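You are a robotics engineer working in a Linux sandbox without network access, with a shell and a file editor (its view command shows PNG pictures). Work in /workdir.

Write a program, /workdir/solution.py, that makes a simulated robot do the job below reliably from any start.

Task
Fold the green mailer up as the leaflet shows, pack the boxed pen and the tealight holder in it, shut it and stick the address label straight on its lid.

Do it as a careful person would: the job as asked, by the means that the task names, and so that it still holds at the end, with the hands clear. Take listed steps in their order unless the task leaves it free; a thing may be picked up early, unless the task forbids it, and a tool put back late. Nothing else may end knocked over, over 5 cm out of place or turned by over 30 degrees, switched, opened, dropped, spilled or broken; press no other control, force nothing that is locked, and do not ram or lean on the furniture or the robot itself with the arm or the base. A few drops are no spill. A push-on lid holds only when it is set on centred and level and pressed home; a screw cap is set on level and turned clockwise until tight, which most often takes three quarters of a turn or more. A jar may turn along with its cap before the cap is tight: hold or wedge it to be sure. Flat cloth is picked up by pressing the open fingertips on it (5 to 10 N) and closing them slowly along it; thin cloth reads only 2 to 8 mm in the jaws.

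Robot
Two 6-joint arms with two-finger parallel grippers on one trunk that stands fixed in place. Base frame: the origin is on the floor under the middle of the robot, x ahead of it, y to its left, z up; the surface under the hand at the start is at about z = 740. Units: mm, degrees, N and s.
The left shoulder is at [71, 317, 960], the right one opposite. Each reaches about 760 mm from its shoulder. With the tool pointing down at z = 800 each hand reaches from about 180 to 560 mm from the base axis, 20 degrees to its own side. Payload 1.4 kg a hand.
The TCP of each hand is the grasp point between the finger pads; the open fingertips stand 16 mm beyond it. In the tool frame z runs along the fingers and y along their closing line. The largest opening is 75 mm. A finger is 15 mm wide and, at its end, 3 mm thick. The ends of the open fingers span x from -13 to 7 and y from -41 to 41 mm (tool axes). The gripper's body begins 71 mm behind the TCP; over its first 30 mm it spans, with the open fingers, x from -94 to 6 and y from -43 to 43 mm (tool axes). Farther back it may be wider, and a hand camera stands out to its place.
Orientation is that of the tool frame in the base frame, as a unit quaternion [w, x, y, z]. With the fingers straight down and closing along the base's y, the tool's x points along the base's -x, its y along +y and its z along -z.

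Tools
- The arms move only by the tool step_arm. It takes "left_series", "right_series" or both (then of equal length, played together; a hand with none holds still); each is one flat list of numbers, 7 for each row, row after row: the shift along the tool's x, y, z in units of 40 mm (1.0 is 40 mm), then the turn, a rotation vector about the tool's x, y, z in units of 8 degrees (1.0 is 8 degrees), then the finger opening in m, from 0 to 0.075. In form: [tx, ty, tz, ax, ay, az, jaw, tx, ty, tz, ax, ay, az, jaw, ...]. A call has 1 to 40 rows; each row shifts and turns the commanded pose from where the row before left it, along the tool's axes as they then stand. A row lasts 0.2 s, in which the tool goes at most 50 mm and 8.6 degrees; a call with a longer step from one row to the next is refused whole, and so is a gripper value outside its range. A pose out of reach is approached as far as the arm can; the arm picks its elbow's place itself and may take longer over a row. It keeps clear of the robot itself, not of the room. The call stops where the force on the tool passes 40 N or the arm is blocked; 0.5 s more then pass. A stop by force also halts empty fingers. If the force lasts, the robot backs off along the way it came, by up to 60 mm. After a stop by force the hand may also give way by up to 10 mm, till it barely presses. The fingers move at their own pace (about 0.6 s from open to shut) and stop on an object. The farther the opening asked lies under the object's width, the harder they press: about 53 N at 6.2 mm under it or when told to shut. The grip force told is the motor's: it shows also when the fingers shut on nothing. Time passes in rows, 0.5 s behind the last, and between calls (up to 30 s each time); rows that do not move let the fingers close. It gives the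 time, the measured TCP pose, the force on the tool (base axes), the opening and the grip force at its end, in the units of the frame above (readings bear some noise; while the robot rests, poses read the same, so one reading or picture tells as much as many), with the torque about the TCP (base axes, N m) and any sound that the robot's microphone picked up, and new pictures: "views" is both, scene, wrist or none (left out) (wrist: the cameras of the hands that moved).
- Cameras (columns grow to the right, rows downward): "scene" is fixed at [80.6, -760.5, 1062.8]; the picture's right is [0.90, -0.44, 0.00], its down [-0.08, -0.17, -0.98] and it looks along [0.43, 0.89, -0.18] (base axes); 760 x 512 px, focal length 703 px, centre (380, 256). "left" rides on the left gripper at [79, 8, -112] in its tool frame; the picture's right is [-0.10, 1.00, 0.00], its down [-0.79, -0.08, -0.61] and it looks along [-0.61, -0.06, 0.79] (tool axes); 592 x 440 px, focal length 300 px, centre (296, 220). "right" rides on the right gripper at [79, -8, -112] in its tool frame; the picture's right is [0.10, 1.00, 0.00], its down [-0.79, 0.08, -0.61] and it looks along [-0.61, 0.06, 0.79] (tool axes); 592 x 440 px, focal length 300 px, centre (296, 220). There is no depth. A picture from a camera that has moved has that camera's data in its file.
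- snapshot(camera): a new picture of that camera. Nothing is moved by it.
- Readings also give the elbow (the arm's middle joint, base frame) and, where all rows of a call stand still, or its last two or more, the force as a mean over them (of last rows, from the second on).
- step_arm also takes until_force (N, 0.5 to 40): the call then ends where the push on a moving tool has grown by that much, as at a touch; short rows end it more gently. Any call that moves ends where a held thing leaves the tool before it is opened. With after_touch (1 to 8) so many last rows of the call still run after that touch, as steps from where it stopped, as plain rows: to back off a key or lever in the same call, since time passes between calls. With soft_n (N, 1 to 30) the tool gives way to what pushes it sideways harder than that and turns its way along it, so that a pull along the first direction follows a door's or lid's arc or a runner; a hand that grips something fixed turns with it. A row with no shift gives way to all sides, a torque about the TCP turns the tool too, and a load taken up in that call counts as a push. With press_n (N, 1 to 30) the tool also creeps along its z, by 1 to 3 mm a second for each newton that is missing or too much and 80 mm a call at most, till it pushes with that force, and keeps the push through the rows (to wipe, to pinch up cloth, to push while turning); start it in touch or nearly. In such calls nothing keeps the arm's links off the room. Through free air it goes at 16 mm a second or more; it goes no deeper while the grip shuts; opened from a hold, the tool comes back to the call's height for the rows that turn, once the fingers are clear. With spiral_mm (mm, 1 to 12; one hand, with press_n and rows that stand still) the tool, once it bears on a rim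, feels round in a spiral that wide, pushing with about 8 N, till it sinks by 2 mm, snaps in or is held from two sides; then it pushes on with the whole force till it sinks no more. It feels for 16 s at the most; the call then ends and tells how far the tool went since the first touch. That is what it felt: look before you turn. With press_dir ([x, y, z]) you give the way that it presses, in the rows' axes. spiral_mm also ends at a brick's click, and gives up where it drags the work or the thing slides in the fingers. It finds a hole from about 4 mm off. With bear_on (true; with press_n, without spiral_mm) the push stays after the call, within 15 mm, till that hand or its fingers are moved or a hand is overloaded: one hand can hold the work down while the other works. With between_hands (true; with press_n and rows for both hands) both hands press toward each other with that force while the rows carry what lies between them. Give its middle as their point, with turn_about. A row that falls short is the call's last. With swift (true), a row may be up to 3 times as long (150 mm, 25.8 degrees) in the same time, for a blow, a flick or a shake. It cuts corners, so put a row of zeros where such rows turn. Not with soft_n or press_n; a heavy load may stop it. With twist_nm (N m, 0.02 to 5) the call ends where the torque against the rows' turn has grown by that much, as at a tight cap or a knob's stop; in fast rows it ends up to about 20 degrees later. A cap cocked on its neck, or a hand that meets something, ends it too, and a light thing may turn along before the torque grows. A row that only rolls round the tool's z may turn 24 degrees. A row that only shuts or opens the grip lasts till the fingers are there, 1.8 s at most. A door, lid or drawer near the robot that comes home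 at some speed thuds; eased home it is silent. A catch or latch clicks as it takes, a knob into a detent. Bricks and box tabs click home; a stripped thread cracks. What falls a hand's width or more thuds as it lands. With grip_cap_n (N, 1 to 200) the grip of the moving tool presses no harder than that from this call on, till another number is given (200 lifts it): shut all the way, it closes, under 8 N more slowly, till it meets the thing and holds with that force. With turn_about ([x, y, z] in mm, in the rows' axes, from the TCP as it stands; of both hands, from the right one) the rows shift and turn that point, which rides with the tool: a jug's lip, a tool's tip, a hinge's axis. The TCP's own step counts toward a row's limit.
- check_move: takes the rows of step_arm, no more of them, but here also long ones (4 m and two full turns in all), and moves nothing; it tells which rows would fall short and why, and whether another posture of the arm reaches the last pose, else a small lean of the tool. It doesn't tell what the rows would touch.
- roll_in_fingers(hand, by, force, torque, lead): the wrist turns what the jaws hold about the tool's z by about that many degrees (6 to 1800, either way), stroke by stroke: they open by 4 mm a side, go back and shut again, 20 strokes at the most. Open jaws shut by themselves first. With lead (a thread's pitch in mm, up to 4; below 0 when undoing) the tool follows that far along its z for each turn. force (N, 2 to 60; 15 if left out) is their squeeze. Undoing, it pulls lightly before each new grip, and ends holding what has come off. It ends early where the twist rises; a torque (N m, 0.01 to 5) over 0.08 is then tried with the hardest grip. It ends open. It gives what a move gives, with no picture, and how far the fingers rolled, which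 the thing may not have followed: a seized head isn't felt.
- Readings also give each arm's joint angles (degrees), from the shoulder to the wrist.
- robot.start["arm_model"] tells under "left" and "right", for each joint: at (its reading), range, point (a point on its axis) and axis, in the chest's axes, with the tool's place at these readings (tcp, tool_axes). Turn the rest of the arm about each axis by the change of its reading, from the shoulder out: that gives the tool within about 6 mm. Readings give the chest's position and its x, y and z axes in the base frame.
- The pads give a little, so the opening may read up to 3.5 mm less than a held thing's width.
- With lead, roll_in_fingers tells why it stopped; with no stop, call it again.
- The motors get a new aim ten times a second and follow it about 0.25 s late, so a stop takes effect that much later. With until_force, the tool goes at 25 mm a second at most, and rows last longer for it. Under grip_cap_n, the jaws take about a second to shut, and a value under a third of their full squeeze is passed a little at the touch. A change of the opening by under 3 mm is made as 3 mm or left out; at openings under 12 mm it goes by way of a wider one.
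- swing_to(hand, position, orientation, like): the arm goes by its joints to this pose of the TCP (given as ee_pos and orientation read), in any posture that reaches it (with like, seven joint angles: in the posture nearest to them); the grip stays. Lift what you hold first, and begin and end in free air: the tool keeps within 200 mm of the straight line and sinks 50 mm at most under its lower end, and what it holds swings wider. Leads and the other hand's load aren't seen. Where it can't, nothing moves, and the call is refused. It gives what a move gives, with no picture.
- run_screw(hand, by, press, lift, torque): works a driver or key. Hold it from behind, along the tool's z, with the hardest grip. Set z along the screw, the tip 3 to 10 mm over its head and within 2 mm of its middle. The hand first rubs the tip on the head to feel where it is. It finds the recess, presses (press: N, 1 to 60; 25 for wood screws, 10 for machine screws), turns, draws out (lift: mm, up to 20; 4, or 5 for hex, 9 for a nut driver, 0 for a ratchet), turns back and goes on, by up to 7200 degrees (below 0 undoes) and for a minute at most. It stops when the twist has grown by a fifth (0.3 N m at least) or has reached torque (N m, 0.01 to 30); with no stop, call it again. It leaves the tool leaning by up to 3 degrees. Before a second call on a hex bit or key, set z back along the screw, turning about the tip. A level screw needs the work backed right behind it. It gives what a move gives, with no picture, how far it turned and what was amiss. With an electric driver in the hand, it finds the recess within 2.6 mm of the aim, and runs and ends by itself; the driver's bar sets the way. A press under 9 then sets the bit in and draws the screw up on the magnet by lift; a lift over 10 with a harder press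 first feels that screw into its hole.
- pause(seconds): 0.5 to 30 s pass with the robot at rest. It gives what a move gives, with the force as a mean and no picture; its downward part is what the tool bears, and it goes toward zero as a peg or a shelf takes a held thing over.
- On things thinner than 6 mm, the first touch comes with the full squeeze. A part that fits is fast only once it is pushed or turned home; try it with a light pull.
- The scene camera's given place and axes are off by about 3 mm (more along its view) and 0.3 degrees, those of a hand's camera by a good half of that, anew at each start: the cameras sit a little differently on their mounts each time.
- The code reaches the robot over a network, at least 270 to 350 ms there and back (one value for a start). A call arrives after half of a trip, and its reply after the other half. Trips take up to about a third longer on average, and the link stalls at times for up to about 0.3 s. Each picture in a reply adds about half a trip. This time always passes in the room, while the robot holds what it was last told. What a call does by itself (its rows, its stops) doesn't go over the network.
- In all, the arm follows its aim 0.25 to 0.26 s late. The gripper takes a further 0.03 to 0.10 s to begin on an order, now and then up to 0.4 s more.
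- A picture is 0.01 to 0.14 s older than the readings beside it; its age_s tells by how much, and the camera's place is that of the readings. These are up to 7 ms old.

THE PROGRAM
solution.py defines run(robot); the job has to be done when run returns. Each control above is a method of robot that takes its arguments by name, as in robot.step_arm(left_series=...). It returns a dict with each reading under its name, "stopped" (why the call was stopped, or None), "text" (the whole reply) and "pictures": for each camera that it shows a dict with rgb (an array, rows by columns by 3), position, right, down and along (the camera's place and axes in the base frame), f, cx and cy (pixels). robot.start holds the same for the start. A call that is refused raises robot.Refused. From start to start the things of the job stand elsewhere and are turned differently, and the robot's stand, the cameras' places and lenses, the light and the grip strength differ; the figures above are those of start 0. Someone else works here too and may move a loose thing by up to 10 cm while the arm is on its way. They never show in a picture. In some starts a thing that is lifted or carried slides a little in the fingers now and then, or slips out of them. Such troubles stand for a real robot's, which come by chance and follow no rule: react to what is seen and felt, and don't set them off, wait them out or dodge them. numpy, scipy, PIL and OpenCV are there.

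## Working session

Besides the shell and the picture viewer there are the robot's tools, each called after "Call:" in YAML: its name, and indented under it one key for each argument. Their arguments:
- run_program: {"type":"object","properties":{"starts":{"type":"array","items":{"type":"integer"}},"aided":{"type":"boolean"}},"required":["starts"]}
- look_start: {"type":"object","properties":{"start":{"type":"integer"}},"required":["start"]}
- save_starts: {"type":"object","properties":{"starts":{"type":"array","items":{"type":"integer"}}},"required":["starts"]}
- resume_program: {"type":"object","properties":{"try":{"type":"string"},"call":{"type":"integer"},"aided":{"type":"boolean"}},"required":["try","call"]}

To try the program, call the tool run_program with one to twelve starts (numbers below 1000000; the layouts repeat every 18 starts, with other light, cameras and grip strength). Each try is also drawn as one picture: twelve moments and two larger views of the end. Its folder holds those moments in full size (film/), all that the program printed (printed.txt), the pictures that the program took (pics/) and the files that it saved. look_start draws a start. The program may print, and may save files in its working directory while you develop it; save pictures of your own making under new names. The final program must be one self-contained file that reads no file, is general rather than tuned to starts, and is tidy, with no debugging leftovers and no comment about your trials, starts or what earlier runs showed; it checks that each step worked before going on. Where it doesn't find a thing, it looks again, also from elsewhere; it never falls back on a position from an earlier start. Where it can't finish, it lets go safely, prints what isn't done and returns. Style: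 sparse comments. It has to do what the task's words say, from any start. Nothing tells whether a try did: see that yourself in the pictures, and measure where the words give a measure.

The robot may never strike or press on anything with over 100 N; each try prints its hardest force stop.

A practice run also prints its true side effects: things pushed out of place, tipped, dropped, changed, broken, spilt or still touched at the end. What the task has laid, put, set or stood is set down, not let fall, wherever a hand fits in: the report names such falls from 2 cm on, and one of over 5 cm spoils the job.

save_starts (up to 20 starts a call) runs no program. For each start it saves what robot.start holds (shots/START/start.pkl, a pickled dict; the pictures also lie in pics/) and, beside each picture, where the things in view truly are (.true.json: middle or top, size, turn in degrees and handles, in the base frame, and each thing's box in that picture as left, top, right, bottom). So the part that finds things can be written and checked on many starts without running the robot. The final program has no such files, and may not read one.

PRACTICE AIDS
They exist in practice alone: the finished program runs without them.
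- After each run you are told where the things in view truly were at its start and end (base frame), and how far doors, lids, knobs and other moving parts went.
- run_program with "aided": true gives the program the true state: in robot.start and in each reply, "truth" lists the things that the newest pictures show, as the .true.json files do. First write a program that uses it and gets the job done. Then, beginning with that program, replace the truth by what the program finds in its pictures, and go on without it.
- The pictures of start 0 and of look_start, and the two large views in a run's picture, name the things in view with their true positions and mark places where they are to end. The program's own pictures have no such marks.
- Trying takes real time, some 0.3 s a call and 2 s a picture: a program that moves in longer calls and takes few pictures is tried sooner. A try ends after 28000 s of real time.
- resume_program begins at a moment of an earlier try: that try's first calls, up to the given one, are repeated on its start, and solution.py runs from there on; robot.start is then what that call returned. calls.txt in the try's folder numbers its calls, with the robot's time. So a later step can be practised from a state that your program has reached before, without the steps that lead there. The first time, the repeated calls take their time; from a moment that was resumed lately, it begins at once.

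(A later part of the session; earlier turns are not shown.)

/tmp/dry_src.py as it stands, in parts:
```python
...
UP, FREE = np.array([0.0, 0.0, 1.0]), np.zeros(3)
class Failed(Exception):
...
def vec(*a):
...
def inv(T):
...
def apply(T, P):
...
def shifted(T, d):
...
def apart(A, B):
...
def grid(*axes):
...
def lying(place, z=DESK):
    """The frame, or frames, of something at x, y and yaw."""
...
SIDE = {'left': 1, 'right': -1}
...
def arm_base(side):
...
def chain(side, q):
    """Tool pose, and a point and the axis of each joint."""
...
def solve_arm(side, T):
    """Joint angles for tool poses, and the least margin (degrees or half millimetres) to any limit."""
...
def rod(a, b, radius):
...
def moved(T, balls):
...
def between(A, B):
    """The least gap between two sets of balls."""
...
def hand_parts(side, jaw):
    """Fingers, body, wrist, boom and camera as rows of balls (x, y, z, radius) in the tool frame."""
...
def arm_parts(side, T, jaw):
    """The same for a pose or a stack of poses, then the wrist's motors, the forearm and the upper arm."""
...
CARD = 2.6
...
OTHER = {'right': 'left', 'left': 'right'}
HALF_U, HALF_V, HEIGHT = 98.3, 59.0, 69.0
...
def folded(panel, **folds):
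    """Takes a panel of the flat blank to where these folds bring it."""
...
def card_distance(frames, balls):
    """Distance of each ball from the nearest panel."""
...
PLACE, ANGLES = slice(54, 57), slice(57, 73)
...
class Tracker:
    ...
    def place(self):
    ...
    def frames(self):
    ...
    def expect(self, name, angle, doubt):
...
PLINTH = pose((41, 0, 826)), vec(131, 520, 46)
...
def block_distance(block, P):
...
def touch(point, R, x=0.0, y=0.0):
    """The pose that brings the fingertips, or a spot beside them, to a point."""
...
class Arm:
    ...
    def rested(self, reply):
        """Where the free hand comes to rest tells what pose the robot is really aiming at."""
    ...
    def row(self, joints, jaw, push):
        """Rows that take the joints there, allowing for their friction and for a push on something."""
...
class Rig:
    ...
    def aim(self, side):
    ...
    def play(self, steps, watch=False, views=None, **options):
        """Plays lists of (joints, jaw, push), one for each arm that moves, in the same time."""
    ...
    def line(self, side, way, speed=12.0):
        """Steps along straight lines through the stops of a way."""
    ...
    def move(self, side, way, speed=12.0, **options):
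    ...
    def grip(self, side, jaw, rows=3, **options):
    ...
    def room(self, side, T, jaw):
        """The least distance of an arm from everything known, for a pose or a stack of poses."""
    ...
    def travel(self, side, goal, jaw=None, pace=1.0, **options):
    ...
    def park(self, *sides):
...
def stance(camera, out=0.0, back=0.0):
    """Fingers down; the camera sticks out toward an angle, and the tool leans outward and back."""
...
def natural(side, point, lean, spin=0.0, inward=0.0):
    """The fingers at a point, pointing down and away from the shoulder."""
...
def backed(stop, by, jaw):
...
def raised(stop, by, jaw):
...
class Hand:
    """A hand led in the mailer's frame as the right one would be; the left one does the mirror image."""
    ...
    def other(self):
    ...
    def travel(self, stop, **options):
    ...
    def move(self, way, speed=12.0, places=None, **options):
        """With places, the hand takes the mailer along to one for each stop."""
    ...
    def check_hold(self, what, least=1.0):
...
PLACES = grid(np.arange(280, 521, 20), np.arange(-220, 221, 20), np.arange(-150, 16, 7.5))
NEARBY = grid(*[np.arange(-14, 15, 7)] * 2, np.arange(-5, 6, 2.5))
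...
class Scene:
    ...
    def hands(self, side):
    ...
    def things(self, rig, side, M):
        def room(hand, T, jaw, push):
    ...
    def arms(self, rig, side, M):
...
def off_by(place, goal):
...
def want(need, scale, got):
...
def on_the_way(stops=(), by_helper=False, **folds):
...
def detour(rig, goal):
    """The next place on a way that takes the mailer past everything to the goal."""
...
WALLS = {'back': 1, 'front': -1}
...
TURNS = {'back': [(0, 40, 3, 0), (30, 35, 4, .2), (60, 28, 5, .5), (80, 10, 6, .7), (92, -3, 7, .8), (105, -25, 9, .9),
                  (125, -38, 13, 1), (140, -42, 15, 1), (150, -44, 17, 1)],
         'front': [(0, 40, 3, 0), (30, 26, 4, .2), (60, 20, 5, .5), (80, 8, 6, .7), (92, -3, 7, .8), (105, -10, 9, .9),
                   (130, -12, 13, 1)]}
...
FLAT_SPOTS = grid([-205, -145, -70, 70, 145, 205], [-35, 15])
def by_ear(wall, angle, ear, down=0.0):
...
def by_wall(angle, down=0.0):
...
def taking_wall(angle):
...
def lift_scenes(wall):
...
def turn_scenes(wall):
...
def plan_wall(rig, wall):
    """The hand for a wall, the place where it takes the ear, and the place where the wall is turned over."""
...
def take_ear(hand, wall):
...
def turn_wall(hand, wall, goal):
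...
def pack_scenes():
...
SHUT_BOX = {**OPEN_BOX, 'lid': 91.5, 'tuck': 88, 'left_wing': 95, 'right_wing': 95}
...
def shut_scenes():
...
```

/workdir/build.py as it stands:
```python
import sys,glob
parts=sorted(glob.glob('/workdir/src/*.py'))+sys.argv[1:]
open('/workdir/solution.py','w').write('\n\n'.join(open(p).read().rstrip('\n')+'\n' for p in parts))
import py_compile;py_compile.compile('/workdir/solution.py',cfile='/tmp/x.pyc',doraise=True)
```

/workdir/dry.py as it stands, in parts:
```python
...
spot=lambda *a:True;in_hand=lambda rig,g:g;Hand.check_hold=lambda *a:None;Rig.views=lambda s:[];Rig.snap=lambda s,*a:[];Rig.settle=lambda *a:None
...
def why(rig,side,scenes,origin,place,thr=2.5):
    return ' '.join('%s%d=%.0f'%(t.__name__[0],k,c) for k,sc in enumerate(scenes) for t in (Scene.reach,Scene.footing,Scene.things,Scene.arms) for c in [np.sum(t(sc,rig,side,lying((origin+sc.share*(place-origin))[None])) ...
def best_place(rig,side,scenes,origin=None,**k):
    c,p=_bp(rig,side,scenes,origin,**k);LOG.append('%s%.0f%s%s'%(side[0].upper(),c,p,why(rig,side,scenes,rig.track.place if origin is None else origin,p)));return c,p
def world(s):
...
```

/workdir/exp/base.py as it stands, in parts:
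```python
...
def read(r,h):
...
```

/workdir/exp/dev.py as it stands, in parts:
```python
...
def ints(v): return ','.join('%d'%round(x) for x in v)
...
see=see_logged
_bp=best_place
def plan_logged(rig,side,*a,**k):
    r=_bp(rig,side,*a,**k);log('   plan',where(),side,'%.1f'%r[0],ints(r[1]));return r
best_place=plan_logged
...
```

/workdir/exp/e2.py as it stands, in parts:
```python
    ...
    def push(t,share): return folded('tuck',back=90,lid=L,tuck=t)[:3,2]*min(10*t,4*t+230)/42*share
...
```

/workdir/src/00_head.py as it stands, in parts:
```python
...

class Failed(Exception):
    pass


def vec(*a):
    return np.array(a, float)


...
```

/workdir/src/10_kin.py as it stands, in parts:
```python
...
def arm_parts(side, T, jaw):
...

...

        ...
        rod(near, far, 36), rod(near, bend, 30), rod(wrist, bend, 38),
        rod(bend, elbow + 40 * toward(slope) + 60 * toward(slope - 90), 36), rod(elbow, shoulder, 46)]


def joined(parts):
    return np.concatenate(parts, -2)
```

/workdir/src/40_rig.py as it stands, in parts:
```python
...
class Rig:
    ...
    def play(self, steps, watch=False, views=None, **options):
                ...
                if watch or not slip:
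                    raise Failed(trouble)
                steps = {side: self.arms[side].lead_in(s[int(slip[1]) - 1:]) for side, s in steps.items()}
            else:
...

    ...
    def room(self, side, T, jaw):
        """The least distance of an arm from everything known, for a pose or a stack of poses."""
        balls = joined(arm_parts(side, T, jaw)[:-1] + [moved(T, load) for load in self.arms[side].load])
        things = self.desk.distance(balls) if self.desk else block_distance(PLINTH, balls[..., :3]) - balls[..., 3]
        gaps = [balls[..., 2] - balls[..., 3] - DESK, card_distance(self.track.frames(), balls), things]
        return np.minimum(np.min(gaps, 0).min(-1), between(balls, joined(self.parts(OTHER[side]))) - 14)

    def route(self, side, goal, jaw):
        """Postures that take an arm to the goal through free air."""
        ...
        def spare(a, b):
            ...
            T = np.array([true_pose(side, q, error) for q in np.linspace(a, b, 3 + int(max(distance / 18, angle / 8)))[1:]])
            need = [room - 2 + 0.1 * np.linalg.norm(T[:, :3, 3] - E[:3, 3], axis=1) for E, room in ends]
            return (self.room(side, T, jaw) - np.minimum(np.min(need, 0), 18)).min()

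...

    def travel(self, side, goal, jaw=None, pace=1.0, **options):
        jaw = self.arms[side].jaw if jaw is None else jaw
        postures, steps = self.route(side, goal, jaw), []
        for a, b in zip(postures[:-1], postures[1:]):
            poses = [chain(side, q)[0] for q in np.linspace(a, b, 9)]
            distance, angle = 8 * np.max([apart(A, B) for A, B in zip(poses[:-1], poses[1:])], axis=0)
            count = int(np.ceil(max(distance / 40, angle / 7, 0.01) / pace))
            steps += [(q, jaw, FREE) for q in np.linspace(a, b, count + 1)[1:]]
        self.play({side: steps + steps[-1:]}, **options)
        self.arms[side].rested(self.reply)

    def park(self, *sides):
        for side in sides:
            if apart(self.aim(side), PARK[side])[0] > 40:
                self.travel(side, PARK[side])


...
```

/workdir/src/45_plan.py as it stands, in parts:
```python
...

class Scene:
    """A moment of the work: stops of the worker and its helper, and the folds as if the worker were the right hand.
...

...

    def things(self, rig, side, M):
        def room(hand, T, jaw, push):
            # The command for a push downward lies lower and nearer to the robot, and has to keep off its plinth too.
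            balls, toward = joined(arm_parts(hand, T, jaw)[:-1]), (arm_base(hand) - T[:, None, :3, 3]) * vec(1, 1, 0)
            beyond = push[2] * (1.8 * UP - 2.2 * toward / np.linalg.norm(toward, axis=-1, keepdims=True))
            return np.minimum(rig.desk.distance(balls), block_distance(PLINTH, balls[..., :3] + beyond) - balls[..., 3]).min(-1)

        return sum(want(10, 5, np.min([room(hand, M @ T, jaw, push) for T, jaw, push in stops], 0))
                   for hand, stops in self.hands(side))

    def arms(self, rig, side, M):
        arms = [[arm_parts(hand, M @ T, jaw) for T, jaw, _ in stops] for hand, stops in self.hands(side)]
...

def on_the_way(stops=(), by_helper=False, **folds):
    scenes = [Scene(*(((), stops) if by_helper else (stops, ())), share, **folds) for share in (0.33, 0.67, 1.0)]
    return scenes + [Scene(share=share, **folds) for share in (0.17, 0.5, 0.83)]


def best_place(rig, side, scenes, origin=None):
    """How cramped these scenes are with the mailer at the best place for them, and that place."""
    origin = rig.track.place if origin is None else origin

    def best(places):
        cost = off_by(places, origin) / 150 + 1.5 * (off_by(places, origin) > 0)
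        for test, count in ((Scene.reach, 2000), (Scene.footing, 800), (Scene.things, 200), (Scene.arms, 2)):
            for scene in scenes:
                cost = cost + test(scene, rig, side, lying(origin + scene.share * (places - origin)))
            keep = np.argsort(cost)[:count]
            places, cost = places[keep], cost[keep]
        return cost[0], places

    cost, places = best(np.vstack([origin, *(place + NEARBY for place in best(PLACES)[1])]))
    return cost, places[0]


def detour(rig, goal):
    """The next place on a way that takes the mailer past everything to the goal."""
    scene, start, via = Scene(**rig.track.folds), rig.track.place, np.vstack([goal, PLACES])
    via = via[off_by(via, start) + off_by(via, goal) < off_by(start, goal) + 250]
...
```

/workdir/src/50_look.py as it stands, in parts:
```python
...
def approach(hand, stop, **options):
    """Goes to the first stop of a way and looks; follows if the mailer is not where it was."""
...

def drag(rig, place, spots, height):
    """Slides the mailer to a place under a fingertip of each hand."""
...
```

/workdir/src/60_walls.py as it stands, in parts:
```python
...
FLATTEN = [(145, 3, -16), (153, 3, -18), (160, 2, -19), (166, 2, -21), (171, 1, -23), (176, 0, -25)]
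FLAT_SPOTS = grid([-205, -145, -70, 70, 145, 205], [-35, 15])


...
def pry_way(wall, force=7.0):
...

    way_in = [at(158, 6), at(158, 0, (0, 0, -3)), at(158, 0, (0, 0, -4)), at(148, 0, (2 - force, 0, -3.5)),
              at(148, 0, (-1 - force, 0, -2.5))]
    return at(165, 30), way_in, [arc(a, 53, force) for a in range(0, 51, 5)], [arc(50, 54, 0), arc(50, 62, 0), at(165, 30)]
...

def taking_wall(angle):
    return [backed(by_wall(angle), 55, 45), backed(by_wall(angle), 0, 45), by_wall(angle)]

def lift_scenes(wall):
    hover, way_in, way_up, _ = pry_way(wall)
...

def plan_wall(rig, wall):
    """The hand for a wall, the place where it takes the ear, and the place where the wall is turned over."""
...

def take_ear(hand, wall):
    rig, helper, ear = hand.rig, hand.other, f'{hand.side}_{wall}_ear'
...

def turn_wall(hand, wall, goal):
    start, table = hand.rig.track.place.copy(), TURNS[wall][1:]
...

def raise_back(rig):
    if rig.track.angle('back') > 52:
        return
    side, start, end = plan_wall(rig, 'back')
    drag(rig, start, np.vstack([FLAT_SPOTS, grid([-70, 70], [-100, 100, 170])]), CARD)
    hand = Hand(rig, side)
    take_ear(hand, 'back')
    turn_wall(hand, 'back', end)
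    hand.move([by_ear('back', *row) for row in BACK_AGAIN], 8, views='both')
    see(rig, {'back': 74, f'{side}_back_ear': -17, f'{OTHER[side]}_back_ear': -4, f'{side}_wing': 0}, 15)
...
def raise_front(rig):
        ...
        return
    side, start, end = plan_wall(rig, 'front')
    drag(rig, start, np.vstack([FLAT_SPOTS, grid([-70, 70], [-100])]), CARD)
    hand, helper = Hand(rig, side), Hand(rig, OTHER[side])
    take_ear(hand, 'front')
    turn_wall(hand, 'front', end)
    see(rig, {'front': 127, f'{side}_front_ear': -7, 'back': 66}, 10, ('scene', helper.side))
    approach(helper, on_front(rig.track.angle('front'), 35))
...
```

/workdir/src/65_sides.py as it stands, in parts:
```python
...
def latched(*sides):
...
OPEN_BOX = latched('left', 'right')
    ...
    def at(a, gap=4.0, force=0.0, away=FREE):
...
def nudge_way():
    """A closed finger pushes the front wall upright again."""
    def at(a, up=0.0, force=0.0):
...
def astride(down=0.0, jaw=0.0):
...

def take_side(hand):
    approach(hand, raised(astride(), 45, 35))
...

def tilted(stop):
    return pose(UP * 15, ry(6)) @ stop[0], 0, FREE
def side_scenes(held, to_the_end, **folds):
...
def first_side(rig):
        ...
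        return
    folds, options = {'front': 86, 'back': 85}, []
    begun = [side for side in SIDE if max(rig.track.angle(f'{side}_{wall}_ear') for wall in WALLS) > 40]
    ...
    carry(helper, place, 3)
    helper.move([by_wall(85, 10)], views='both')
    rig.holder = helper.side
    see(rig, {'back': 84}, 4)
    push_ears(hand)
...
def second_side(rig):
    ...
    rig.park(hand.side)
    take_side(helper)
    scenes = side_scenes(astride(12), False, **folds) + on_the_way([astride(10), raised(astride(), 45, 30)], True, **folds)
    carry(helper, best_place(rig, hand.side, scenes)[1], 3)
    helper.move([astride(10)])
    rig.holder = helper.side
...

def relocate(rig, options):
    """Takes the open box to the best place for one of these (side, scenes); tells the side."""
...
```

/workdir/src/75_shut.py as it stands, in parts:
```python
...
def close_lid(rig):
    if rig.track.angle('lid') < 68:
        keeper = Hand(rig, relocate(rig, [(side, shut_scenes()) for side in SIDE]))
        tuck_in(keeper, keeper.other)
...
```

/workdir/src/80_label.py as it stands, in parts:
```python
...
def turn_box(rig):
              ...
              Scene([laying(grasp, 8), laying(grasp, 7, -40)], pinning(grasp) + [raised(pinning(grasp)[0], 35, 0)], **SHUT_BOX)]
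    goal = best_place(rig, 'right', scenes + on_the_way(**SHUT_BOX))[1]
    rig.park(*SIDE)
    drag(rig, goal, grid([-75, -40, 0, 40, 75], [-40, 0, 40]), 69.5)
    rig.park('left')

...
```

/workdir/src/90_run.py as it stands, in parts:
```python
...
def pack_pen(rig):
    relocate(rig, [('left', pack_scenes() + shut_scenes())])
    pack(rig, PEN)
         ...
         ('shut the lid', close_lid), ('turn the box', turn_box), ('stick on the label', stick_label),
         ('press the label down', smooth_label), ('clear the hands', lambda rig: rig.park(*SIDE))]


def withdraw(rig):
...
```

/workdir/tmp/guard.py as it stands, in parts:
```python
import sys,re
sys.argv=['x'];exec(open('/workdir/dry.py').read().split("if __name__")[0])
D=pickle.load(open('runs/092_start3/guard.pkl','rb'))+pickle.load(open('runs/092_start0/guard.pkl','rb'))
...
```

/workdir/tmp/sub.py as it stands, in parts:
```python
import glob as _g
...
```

```bash
cd /workdir && cp -r src old/src_ctx_n2 && cat > /tmp/e.py <<'EOF'
exec(open('tmp/sub.py').read())
sub('10_','''rod(bend, elbow + 40 * toward(slope) + 60 * toward(slope - 90), 36), rod(elbow, shoulder, 46)]


def joined(parts):
    return np.concatenate(parts, -2)
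''','''rod(bend, elbow + 40 * toward(slope) + 60 * toward(slope - 90), 36),
        joined([rod(elbow, shoulder, 46), rod(shoulder - 35 * UP, shoulder - 70 * UP, 46)])]


def joined(parts):
    return np.concatenate(parts, -2)


def own_gap(parts):
    """How much nearer the robot lets a hand come to its own shoulder."""
    return between(joined(parts[:6]), parts[-1]) - 20
''')
sub('40_','''        balls = joined(arm_parts(side, T, jaw)[:-1] + [moved(T, load) for load in self.arms[side].load])
''','''        parts = arm_parts(side, T, jaw)
        balls = joined(parts[:-1] + [moved(T, load) for load in self.arms[side].load])
''')
sub('40_','''        return np.minimum(np.min(gaps, 0).min(-1), between(balls, joined(self.parts(OTHER[side]))) - 14)

    def route(self, side, goal, jaw):''','''        return np.min([np.min(gaps, 0).min(-1), between(balls, joined(self.parts(OTHER[side]))) - 14, own_gap(parts)], 0)

    def route(self, side, goal, jaw, berth):''')
sub('40_','np.minimum(np.min(need, 0), 18)','np.minimum(np.min(need, 0), berth)')
sub('40_',"need = [room - 2 + 0.1 * np.linalg.norm(T[:, :3, 3] - E[:3, 3], axis=1) for E, room in ends]","need = [room - 2 + berth / 180 * np.linalg.norm(T[:, :3, 3] - E[:3, 3], axis=1) for E, room in ends]")
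redo('40_','    def travel(self, side, goal','    def park(','''    def travel(self, side, goal, jaw=None, pace=1.0, **options):
        """Where the robot keeps an arm from going on, it is tried with a wider berth."""
        jaw = self.arms[side].jaw if jaw is None else jaw
        for berth in (18, 40, 70):
            postures, steps = self.route(side, goal, jaw, berth), []
            for a, b in zip(postures[:-1], postures[1:]):
                poses = [chain(side, q)[0] for q in np.linspace(a, b, 9)]
                distance, angle = 8 * np.max([apart(A, B) for A, B in zip(poses[:-1], poses[1:])], axis=0)
                count = int(np.ceil(max(distance / 40, angle / 7, 0.01) / pace))
                steps += [(q, jaw, FREE) for q in np.linspace(a, b, count + 1)[1:]]
            with contextlib.suppress(FellShort):
                self.play({side: steps + steps[-1:]}, **options)
                return self.arms[side].rested(self.reply)
        raise Failed(f'the {side} arm finds no way there')

''')
sub('00_','''class Failed(Exception):
    pass
''','''class Failed(Exception):
    pass


class FellShort(Failed):
    pass
''')
sub('40_',"                    raise Failed(trouble)\n","                    raise (FellShort if 'fell short' in trouble else Failed)(trouble)\n")
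sub('45_','''            balls, toward = joined(arm_parts(hand, T, jaw)[:-1]), (arm_base(hand) - T[:, None, :3, 3]) * vec(1, 1, 0)
            beyond = push[2] * (1.8 * UP - 2.2 * toward / np.linalg.norm(toward, axis=-1, keepdims=True))
            return np.minimum(rig.desk.distance(balls), block_distance(PLINTH, balls[..., :3] + beyond) - balls[..., 3]).min(-1)

        return sum(want(10, 5, np.min([room(hand, M @ T, jaw, push) for T, jaw, push in stops], 0))
                   for hand, stops in self.hands(side))
''','''XXX''') if 0 else None
redo('45_','    def things(self','    def arms(','''    def things(self, rig, side, M):
        return sum(want(10, 5, np.min([leeway(rig, hand, M @ T, jaw, push) for T, jaw, push in stops], 0))
                   for hand, stops in self.hands(side))

''')
sub('45_','''class Scene:''','''def leeway(rig, side, T, jaw, push):
    """Room round an arm. The command for a push downward lies lower and nearer to the robot, and needs room too."""
    parts, toward = arm_parts(side, T, jaw), (arm_base(side) - T[:, None, :3, 3]) * vec(1, 1, 0)
    balls, beyond = joined(parts[:-1]), push[2] * (1.8 * UP - 2.2 * toward / np.linalg.norm(toward, axis=-1, keepdims=True))
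    gaps = np.minimum(rig.desk.distance(balls), block_distance(PLINTH, balls[..., :3] + beyond) - balls[..., 3])
    return np.minimum(gaps.min(-1), own_gap(parts) + 2 * min(push[2], 0))


class Scene:''')
redo('45_','def on_the_way(','def detour(','''def on_the_way(stops=(), by_helper=False, **folds):
    scenes = [Scene(*(((), stops) if by_helper else (stops, ())), share, **folds) for share in (0.0, 0.33, 0.67, 1.0)]
    return scenes + [Scene(share=share, **folds) for share in (0.17, 0.5, 0.83)]


def best_place(rig, side, scenes, ways=([],), origin=None):
    """How cramped these scenes are with the mailer at the best place for them, that place, and the best way there."""
    origin = rig.track.place if origin is None else origin

    def total(test, scenes, places):
        return sum(test(scene, rig, side, lying(origin + scene.share * (places - origin))) for scene in scenes)

    def best(places):
        cost = off_by(places, origin) / 150 + 2.5 * (off_by(places, origin) > 0)
        for test, count in ((Scene.reach, 2000), (Scene.footing, 800), (Scene.things, 200), (Scene.arms, 2)):
            cost = cost + total(test, scenes, places) + [total(test, way, places) * (off_by(places, origin) > 0) for way in ways]
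            keep = np.argsort(cost.min(0))[:count]
            places, cost = places[keep], cost[:, keep]
        return cost[:, 0], places

    cost, places = best(np.vstack([origin, *(place + NEARBY for place in best(PLACES)[1])]))
    return cost.min(), places[0], cost.argmin()


''')
redo('50_','def drag(',None,'')
s=open('src/50_look.py').read().rstrip('\n')+'\n';open('src/50_look.py','w').write(s)
open('src/55_move.py','w').write('''# ---------------------------------------------------------------- moving the mailer

# Where a fingertip bears on the mailer, the normals of what it touches there, and its push; the other hand is opposite.
INNER_CORNERS = [(vec(149.7, 60.6 * s, 0), vec(1, s, 1), -3 * UP) for s in (1, -1)]
BOX_FACES = [(vec(99.6, 0, 52), vec(1, 0, 0), vec(-5, 0, 0)), (vec(0, 60, 52), vec(0, 1, 0), vec(0, -5, 0))]
TIP_STANCES = grid([-5, 10, 25], [-60, 0, 60], [-40, 0, 40])


def nudging(rig, side, path, spot, out, push):
    """The cost, the arm's shape and the stops for a closed finger that goes along with the mailer."""
    options, fingers = [], joined(hand_parts(side, 0)[:2])[:, :3]
    for lean, spin, inward in TIP_STANCES:
        T = inv(path[4]) @ natural(side, apply(path[4], spot), lean, spin, inward)
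        depth = (spot - apply(T, fingers)) * out
        bearing = depth[apply(T, fingers)[:, 2] < 1.25 * spot[2] + 5].max(0)
        wedge = (bearing - depth[fingers[:, 2] > 15].max(0)).max()
        poses = path @ shifted(T, out * bearing)
        parts = arm_parts(side, poses[::2], 0)
        # A fingertip that leans outward and slides outward on the desk digs in.
        outward = np.diff(np.linalg.norm(poses[:, :2, 3] - arm_base(side)[:2], axis=1)).clip(0).sum()
        card = card_distance(rig.track.frames(), moved(rig.track.M @ np.linalg.inv(path[::2]), joined(parts[2:])))
        cost = (want(14, 5, solve_arm(side, poses)[1].min()) + want(10, 5, leeway(rig, side, poses[::2], 0, push).min())
                + want(10, 5, card.min()) + wedge / 2 + abs(spin) / 200 + abs(inward) / 200
                + (push[2] < 0) * (outward * (lean + 5) / 400 + want(14, 5, poses[:, 0, 3].min() - rig.desk.edge)))
        options.append((cost, poses, joined(parts)))
    clear, ranked = path[:, :3, :3] @ (out * vec(1, 1, 0)), []
    for cost, T, balls in sorted(options, key=lambda option: option[0])[:6]:
        pushes = path[:, :3, :3] @ push
        rubs = -0.6 * push[2] * np.array([step / max(np.linalg.norm(step), 1) for step in np.diff(T[:, :3, 3], axis=0)])
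        taking = [(shifted(T[0], 7 * clear[0] + UP * z), 0, FREE) for z in (40, 4, 0)] + [(shifted(T[0], 7 * clear[0]), 0, push * UP)]
        going = [(shifted(P, c), 0, f) for P, c, f in zip(T, clear, pushes + np.vstack([FREE, rubs]))]
        leaving = [(T[-1], 0, pushes[-1])] + [(shifted(T[-1], away * clear[-1] + UP * z), 0, FREE) for away, z in ((4, 1), (9, 6), (9, 40))]
        ranked.append((cost, balls, (taking, going, leaving)))
    return ranked


def slide(rig, place, contacts):
    """Slides the mailer to a place between a fingertip of each hand."""
    for _ in range(6):
        start = rig.track.place.copy()
        if off_by(start, place) < 18:
            return
        goal = detour(rig, place)
        goal = start + (goal - start) / (1 + abs(goal[2] - start[2]) // 50)
        path, pairs = lying(np.linspace(start, goal, 9)), []
        for contact, sign in itertools.product(contacts, (1, -1)):
            pairs += itertools.product(*(nudging(rig, side, path, *contact * vec(sign * s, sign * s, 1)) for side, s in SIDE.items()))
        pair = min(pairs, key=lambda p: p[0][0] + p[1][0] + want(32, 7, between(p[0][1], p[1][1]).min()))
        ways = {side: option[2] for side, option in zip(SIDE, pair)}
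        rig.park('right')
        for side in SIDE:
            rig.travel(side, ways[side][0][0][0], 0, views='both')
            see(rig)
        if off_by(rig.track.place, start) < 20:
            since = rig.track.M @ inv(path[0])
            for part, views in enumerate((None, None, 'both')):
                rig.play({side: rig.line(side, [(since @ T, jaw, push) for T, jaw, push in ways[side][part]], 8)
                          for side in SIDE}, views=views)
            rig.track.x[PLACE] += goal - start
            see(rig, slid=12)


def take_hold(hand, hold, least=1.0):
    """A hold gives three stops: before a wall, round it, and closed on it."""
    approach(hand, hold(hand.rig)[0])
    way = hold(hand.rig)
    hand.move(way[:2], 10)
    hand.move(way[2:] * 3, views='both')
    see(hand.rig, slid=4)
    hand.check_hold('wall', least)


def carry(hand, goal):
    """Takes the mailer along in the hand that holds it."""
    rig = hand.rig
    for _ in range(3):
        if off_by(rig.track.place, goal) < 15:
            return
        places = np.linspace(rig.track.place, goal, 5)[[0, 0, 1, 2, 3, 4, 4]]
        poses = lying(places) @ inv(rig.track.M) @ rig.aim(hand.side)
        rig.move(hand.side, [(shifted(T, UP * 3 * (0 < k < 6)), 0, FREE) for k, T in enumerate(poses)], 10, views='both')
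        rig.track.x[PLACE] = goal
        see(rig, slid=15)


def arrange(rig, tasks, folds, holds=(), contacts=(), then=()):
    """Brings the mailer to the best place for one of these tasks (side, scenes), with an eye to the scenes that follow.
    It is carried by one of the holds, or else slid. Tells the task's side."""
    carriers, plans = list(itertools.product(holds, SIDE)), []
    for side, scenes in tasks:
        ways = [on_the_way(hold(rig)[::2], carrier != side, **folds) for hold, carrier in carriers]
        cost, goal, way = best_place(rig, side, scenes, ways or [on_the_way(**folds)])
        plans.append((cost + (best_place(rig, side, then, origin=goal)[0] if then else 0), side, goal, way))
    _, side, goal, way = min(plans, key=lambda plan: plan[0])
    if contacts:
        slide(rig, goal, contacts)
    elif off_by(rig.track.place, goal) > 15:
        hold, hand = carriers[way][0], Hand(rig, carriers[way][1])
        rig.park(hand.other.side)
        take_hold(hand, hold)
        carry(hand, goal)
        rig.grip(hand.side, 35)
        hand.move(hold(rig)[1::-1], views='both')
        see(rig, slid=6)
    return side
''')
# walls
sub('60_',"FLAT_SPOTS = grid([-205, -145, -70, 70, 145, 205], [-35, 15])\n","")
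sub('60_','''    way_in = [at(158, 6), at(158, 0, (0, 0, -3)), at(158, 0, (0, 0, -4)), at(148, 0, (2 - force, 0, -3.5)),
              at(148, 0, (-1 - force, 0, -2.5))]''','''    way_in = [at(158, 6), at(158, 0, (0, 0, -3)), at(158, 0, (0, 0, -4)), at(145, 0, (-1.5, 0, -4)),
              at(147, 0, (2 - force, 0, -3.5)), at(148, 0, (-1 - force, 0, -2.5))]''')
redo('60_','def taking_wall(','def lift_scenes','''def back_hold(rig):
    stop = by_wall(rig.track.angle('back'))
    return [backed(stop, 55, 45), backed(stop, 0, 45), stop]


def front_hold(rig):
    stop = touch(apply(folded('front', front=rig.track.angle('front')), (45, -HALF_V - 35, CARD / 2)), stance(0, 20)), 0, FREE
    return [raised(stop, 55, 35), raised(stop, 0, 35), stop]


''')
redo('60_','def plan_wall(','def take_ear','')
redo('60_','def turn_wall(','def raise_back','''def turn_wall(wall, hand):
    """Takes an ear and turns the wall over by it; the mailer goes along to where there is room for that."""
    take_ear(hand, wall)
    start, table = hand.rig.track.place.copy(), TURNS[wall][1:]
    goal = best_place(hand.rig, hand.side, turn_scenes(wall))[1]
    for rows in (table[:2], table[2:4], table[4:]):
        hand.move([by_ear(wall, *row[:3]) for row in rows], 8, [start + row[3] * (goal - start) for row in rows])
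        hand.rig.track.expect(wall, rows[-1][0] - 4, 5)
        hand.check_hold('ear')


''')
sub('60_','''    side, start, end = plan_wall(rig, 'back')
    drag(rig, start, np.vstack([FLAT_SPOTS, grid([-70, 70], [-100, 100, 170])]), CARD)
    hand = Hand(rig, side)
    take_ear(hand, 'back')
    turn_wall(hand, 'back', end)
''','''    side = arrange(rig, [(side, lift_scenes('back')) for side in SIDE], {}, contacts=INNER_CORNERS, then=turn_scenes('back'))
    hand = Hand(rig, side)
    turn_wall('back', hand)
''')
sub('60_','''    side, start, end = plan_wall(rig, 'front')
    drag(rig, start, np.vstack([FLAT_SPOTS, grid([-70, 70], [-100])]), CARD)
    hand, helper = Hand(rig, side), Hand(rig, OTHER[side])
    take_ear(hand, 'front')
    turn_wall(hand, 'front', end)
''','''    side = arrange(rig, [(side, lift_scenes('front')) for side in SIDE], {'back': 66}, [back_hold], then=turn_scenes('front'))
    hand, helper = Hand(rig, side), Hand(rig, OTHER[side])
    turn_wall('front', hand)
''')
# sides
redo('65_','def take_side(','def tilted','''def side_hold(rig):
    return [raised(astride(), 45, 35), astride(0, 35), astride()]


''')
redo('65_',"    folds, options = {'front': 86, 'back': 85}, []","    helper.move([by_wall(85, 10)], views","""    folds, lying_folds = {'front': 86, 'back': 85}, {'front': 86, 'back': 64}
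    scenes = side_scenes(by_wall(85, 10), True, **folds) + [
        Scene((), back_hold(rig), **lying_folds), Scene(nudge_way()[:5:2], [by_wall(85)], **folds),
        Scene(side_hold(rig)[::2], **latched('right'))]
    begun = [side for side in SIDE if max(rig.track.angle(f'{side}_{wall}_ear') for wall in WALLS) > 40]
    side = arrange(rig, [(side, scenes) for side in begun or SIDE], lying_folds, [front_hold, back_hold])
    hand, helper = Hand(rig, side), Hand(rig, OTHER[side])
    rig.park(side)
    take_hold(helper, back_hold)
""")
sub('65_',"""    helper.move([by_wall(85, 10)], views='both')
    rig.holder = helper.side
    see(rig, {'back': 84}, 4)""","""    helper.move([by_wall(85, 10)] * 2, 8, views='both')
    rig.holder = helper.side
    see(rig, {'back': 84, f'{helper.side}_back_ear': 0}, 5)""")
redo('65_',"    take_side(helper)\n    scenes","    helper.move([astride(10)])","""    take_hold(helper, side_hold, 4)
    way = on_the_way([astride(10), raised(astride(), 45, 30)], True, **folds)
    carry(helper, best_place(rig, hand.side, side_scenes(astride(12), False, **folds) + way)[1])
""")
redo('65_','def relocate(',None,'')
s=open('src/65_sides.py').read().rstrip('\n')+'\n';open('src/65_sides.py','w').write(s)
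sub('75_',"relocate(rig, [(side, shut_scenes()) for side in SIDE])","arrange(rig, [(side, shut_scenes()) for side in SIDE], OPEN_BOX, [side_hold])")
sub('90_',"relocate(rig, [('left', pack_scenes() + shut_scenes())])","arrange(rig, [('left', pack_scenes() + shut_scenes())], OPEN_BOX, [side_hold])")
sub('80_',"""    goal = best_place(rig, 'right', scenes + on_the_way(**SHUT_BOX))[1]
    rig.park(*SIDE)
    drag(rig, goal, grid([-75, -40, 0, 40, 75], [-40, 0, 40]), 69.5)
    rig.park('left')""","""    rig.park(*SIDE)
    arrange(rig, [('right', scenes)], SHUT_BOX, contacts=BOX_FACES)
    rig.park('left')""")
sub('/workdir/dry.py',"""def best_place(rig,side,scenes,origin=None,**k):
    c,p=_bp(rig,side,scenes,origin,**k);LOG.append('%s%.0f%s%s'%(side[0].upper(),c,p,why(rig,side,scenes,rig.track.place if origin is None else origin,p)));return c,p""","""def best_place(rig,side,scenes,ways=([],),origin=None):
    c,p,k=_bp(rig,side,scenes,ways,origin);o=rig.track.place if origin is None else origin;LOG.append('%s%.0f%s%s%s'%(side[0].upper(),c,p if off_by(p,o) else '[stay]','w%d '%k*(len(ways)>1),why(rig,side,list(scenes)+ways[k]*bool(off_by(p,o)),o,p)));return c,p,k""")
sub('/workdir/exp/dev.py',"'%.1f'%r[0],ints(r[1]))","'%.1f'%r[0],ints(r[1]),'way',r[2])")
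EOF
python3 /tmp/e.py && python3 build.py exp/dev.py && (python3 dry.py -v 0 1 2 5 8 > /tmp/d1.txt 2>&1 & python3 dry.py -v 11 13 15 17 > /tmp/d2.txt 2>&1; wait; cat /tmp/d1.txt /tmp/d2.txt | grep -v '^ *$' | cut -c1-200 | head -150)
```

```text
start 0 [387. 110. -75.] edge 276.0
   back wall [494. 114. -42.] ik 8 lapproach:1316  
         L7[380.  53. -68.] L7[494. 114. -42.] R9[ 366.  100. -102.] R9[ 493.   73. -148.] L7[494. 114. -42.]
   front wall [494. 114. -42.] FAILED the left arm does not reach there raise_front:1588 arrange:1434 take_hold:1399 
         L7577[467.  87. -82.]w0 r1=5 t1=13 r2=7385 r3=132 r4=3 r5=29 L10[360.  80. -85.] R7481[420. 134. -80.]w0 t0=4 t1=6 r2=7385 r3=68 t4=3 r5=4 t5=4 R28[386. 120. -72.]r4=4 r5=6 r8=7 t8=4
   calls 23 t 67 cpu 19
start 1 [298. -50. -93.] edge 156.0
   back wall [407. -94. -68.] thing 2 lcam turn_wall:1566  
         L6[293.  -7. -72.] L9[407. -94. -68.] R13[ 273.  -13. -102.]f2=8 R13[ 460.   13. -120.]f0=4 L9[407. -94. -68.]
   front wall [433. -13. -88.] thing -17 rcam approach:1316  
         L14772[stay]w0 t0=4 r1=3 t1=14765 L238[ 386.  -20. -100.]r0=3 t0=221 r8=3 R396[stay]w0 t0=87 t1=309 R48[433. -13. -88.]t0=37 r8=3 R48[433. -13. -88.]t0=37 r8=3
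   first side wall [427. -47. -98.]  
         L14[427. -47. -98.]w1  R35[420.  -7. -90.]w0 t2=11 r5=6 r6=3
   second side wall [420.  73. -80.] thing 5 rmotor approach:1316  
         R10[420.  73. -80.]r0=3
   pen [380.  73. -85.]  
         L6[380.  73. -85.]w1 
   tealight holder [380.  73. -85.]  
   lid [380.  73. -85.]  
         L2[stay]w0  R6[374.   0. -85.]w1 
   box [426.  73. -40.]  
         R4[426.  73. -40.]
   label [426.  73. -40.]  
   label down [426.  73. -40.]  
   hands [426.  73. -40.]  
   calls 209 t 597 cpu 61
start 2 [482. 130. -61.] edge 324.0
   back wall [500.  93. -45.] ik 3 lapproach:1316  
         L41[413.  40. -68.]r0=5 f0=3 r1=8 f1=3 f2=14 f5=3 L8[500.  93. -45.] R81[ 393.   80. -102.]r0=3 f0=5 r1=23 f1=5 t1=10 f2=17 f4=3 f5=5 f7=5 R10[ 520.   60. -145.] L8[500.  93. -45.]
   front wall [500.  93. -45.] FAILED the right arm does not reach there raise_front:1590 turn_wall:1562 take_ear:1533 
         L4250[stay]w0 r0=297 r1=312 t1=3641 L26[447.  60. -88.]r0=10 t0=4 r8=3 R4735[stay]w0 r0=4512 t1=221 R29[407. 113. -75.]r0=3 r1=3 r5=7 r8=7
   calls 23 t 69 cpu 18
start 5 [396.  44. -21.] edge 186.0
   back wall [ 473.   53. -142.] thing -5 rcam slide:1391  
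         L17[300.   0. -65.]f2=11 L23[400.  20. -52.]r2=3 R16[273.  60. -92.]f2=7 R12[ 473.   53. -142.] R12[ 473.   53. -142.]
   front wall [ 473.   53. -142.] FAILED the left arm does not reach there raise_front:1590 turn_wall:1562 take_ear:1541 
         L673[stay]w0 r0=76 r1=596 L17[353.  47. -85.]r0=5 R19398[stay]w0 r0=17 r1=4616 t1=14765 R251[453.  53. -80.]r0=90 t0=74 r1=8 r2=4 r3=13 r4=10 t4=3 t5=4 r8=29 t8=5
   calls 31 t 99 cpu 21
start 8 [339.   6. -57.] edge 156.0
   back wall [400. -80. -68.]  
         L0[stay] L8[400. -80. -68.] R5[ 266.   -6. -102.] R7[ 474.   94. -122.] L8[400. -80. -68.]
   front wall [413.   6. -85.] thing -17 lcam approach:1316  
         L14787[stay]w0 t0=17 r1=5 t1=14765 L236[394.  14. -95.]r0=5 t0=221 R664[stay]w0 t0=221 t1=443 R10[413.   6. -85.] R10[413.   6. -85.]
   first side wall [420. -47. -98.]  
         L14[420. -47. -98.]w1  R15[414.  67. -80.]w0 
   second side wall [486. -73. -95.] thing -10 rbody push_ears:1695  
         R7[486. -73. -95.]
   pen [373.  73. -85.]  
         L6[373.  73. -85.]w1 
   tealight holder [373.  73. -85.]  
   lid [373.  73. -85.]  
         L2[stay]w0  R6[386. -33. -90.]w1 
   box [360.  74.   8.]  
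         R12[360.  74.   8.]a0=4
   label [360.  74.   8.] arms 18 body-body approach:1316  
   label down [360.  74.   8.]  
   hands [360.  74.   8.]  
   calls 209 t 600 cpu 59
start 11 [ 396. -167.  -57.] edge 186.0
   back wall [ 427. -147.  -60.]  
         L8[ 340. -146.  -55.]f2=4 L6[ 427. -147.  -60.] R10[ 293.  -40. -108.]f2=4 R41[287. 127. -92.]f7=25 L6[ 427. -147.  -60.]
   front wall [367. -34. -88.] thing -17 rcam approach:1316  
         L14769[stay]w0 r1=3 t1=14765 L278[ 380. -114. -110.]r0=5 t0=221 r3=6 r4=7 r8=21 t8=4 R227[stay]w0 t1=224 R9[367. -34. -88.] R9[367. -34. -88.]
   first side wall [327. 126. -68.]  
         L15[ 340.  -94. -108.]w0  R11[327. 126. -68.]w1 
   second side wall [ 420. -146. -100.] ik 4 lpark:1086  
         L33[ 420. -146. -100.]r0=8 a1=6 f11=3
   pen [374.   0. -95.]  
         L8[374.   0. -95.]w0 
   tealight holder [374.   0. -95.]  
   lid [374.   0. -95.]  
         L3[stay]w0  R5[380. -73. -95.]w0 
   box [407.  34. -40.]  
         R5[407.  34. -40.]
   label [407.  34. -40.]  
   label down [407.  34. -40.]  
   hands [407.  34. -40.]  
   calls 215 t 619 cpu 65
start 13 [ 318. -145.  -64.] edge 180.0
   back wall [ 420. -207.  -55.]  
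         L4[ 306. -173.  -62.] L7[ 420. -207.  -55.] R5[ 293. -100. -112.] R32[ 447. -126. -142.]f1=7 r2=3 t11=3 L7[ 420. -207.  -55.]
   front wall [ 360. -107.  -85.] ik 4 rapproach:1316 thing -17 rcam approach:1316  
         L14882[stay]w0 r0=47 r1=69 t1=14765 L389[ 394. -134. -110.]r0=27 t0=243 r1=8 r2=7 r3=25 r4=21 r5=4 r8=42 R248[stay]w0 t0=7 r1=12 t1=228 R22[ 360. -107.  -85.]r8=9 R22[ 360. -107.  -85.]r8=9
   first side wall [ 347. -134. -110.] ik 6 rapproach:1316  
         L18[ 347. -134. -110.]w0  R161[ 373. -126. -100.]w0 r0=6 r1=7 r2=6 t2=67 r3=7 r4=6 t4=5 r5=16 r6=11 t7=13
   second side wall [413. -87. -90.] ik 4 rpark:1086  
         R4[413. -87. -90.]
   pen [366. -13. -98.]  
         L8[366. -13. -98.]w0 
   tealight holder [366. -13. -98.]  
   lid [366. -13. -98.]  
         L3[stay]w0  R5[380. -86. -98.]w0 
   box [347.  40.   5.]  
         R15[347.  40.   5.]a0=3
   label [347.  40.   5.] thing 3 rbody take_label:2154 arms 18 body-body approach:1316  
   label down [347.  40.   5.]  
   hands [347.  40.   5.]  
   calls 222 t 636 cpu 65
start 15 [ 403.   55. -123.] edge 180.0
   back wall [ 460.   20. -120.]  
         L8[273. -54. -85.]f2=3 L8[460. -60. -55.] R7[ 347.   40. -122.]f2=3 R8[ 460.   20. -120.] R8[ 460.   20. -120.]
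   front wall [380.  -7. -98.]  
         L0[stay]w0  L8[380.  -7. -98.] R10347[440. -40. -90.]w1 r1=4 t1=20 r2=10087 r3=168 r4=3 r5=60 R9[386.   6. -82.] L8[380.  -7. -98.]
   first side wall [320. 107. -68.] ik 5 lapproach:1316  
         L14[420. -47. -98.]w1  R14[320. 107. -68.]w1 
   second side wall [434. -20. -95.]  
         L18[434. -20. -95.]t5=10
   pen [373.  73. -85.]  
         L6[373.  73. -85.]w1 
   tealight holder [373.  73. -85.]  
   lid [373.  73. -85.]  
         L2[stay]w0  R6[374.   0. -85.]w1 
   box [433.  94. -35.]  
         R4[433.  94. -35.]
   label [433.  94. -35.]  
   label down [433.  94. -35.]  
   hands [433.  94. -35.]  
   calls 217 t 624 cpu 62
start 17 [ 444.   53. -103.] edge 324.0
   back wall [ 513.   27. -148.] thing 5 rlink2 take_ear:1548  
         L10[420. -14. -68.] L6[520.  46. -38.] R9[ 427.   53. -112.] R6[ 513.   27. -148.] R6[ 513.   27. -148.]
   front wall [ 513.   27. -148.] FAILED the left arm does not reach there raise_front:1590 turn_wall:1562 take_ear:1533 
         L174830[ 427. -174.  -82.]w1 f0=25 t0=37 f1=24 t1=258 r2=162755 r3=5165 t3=128 f4=23 t4=270 r5=6001 f5=23 t5=67 f7=23 f8=23 L113[426.  53. -90.]f0=25 f1=25 f6=25 f7=25 r8=3 R6480[stay]w0 r0=1
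   calls 23 t 66 cpu 18
```

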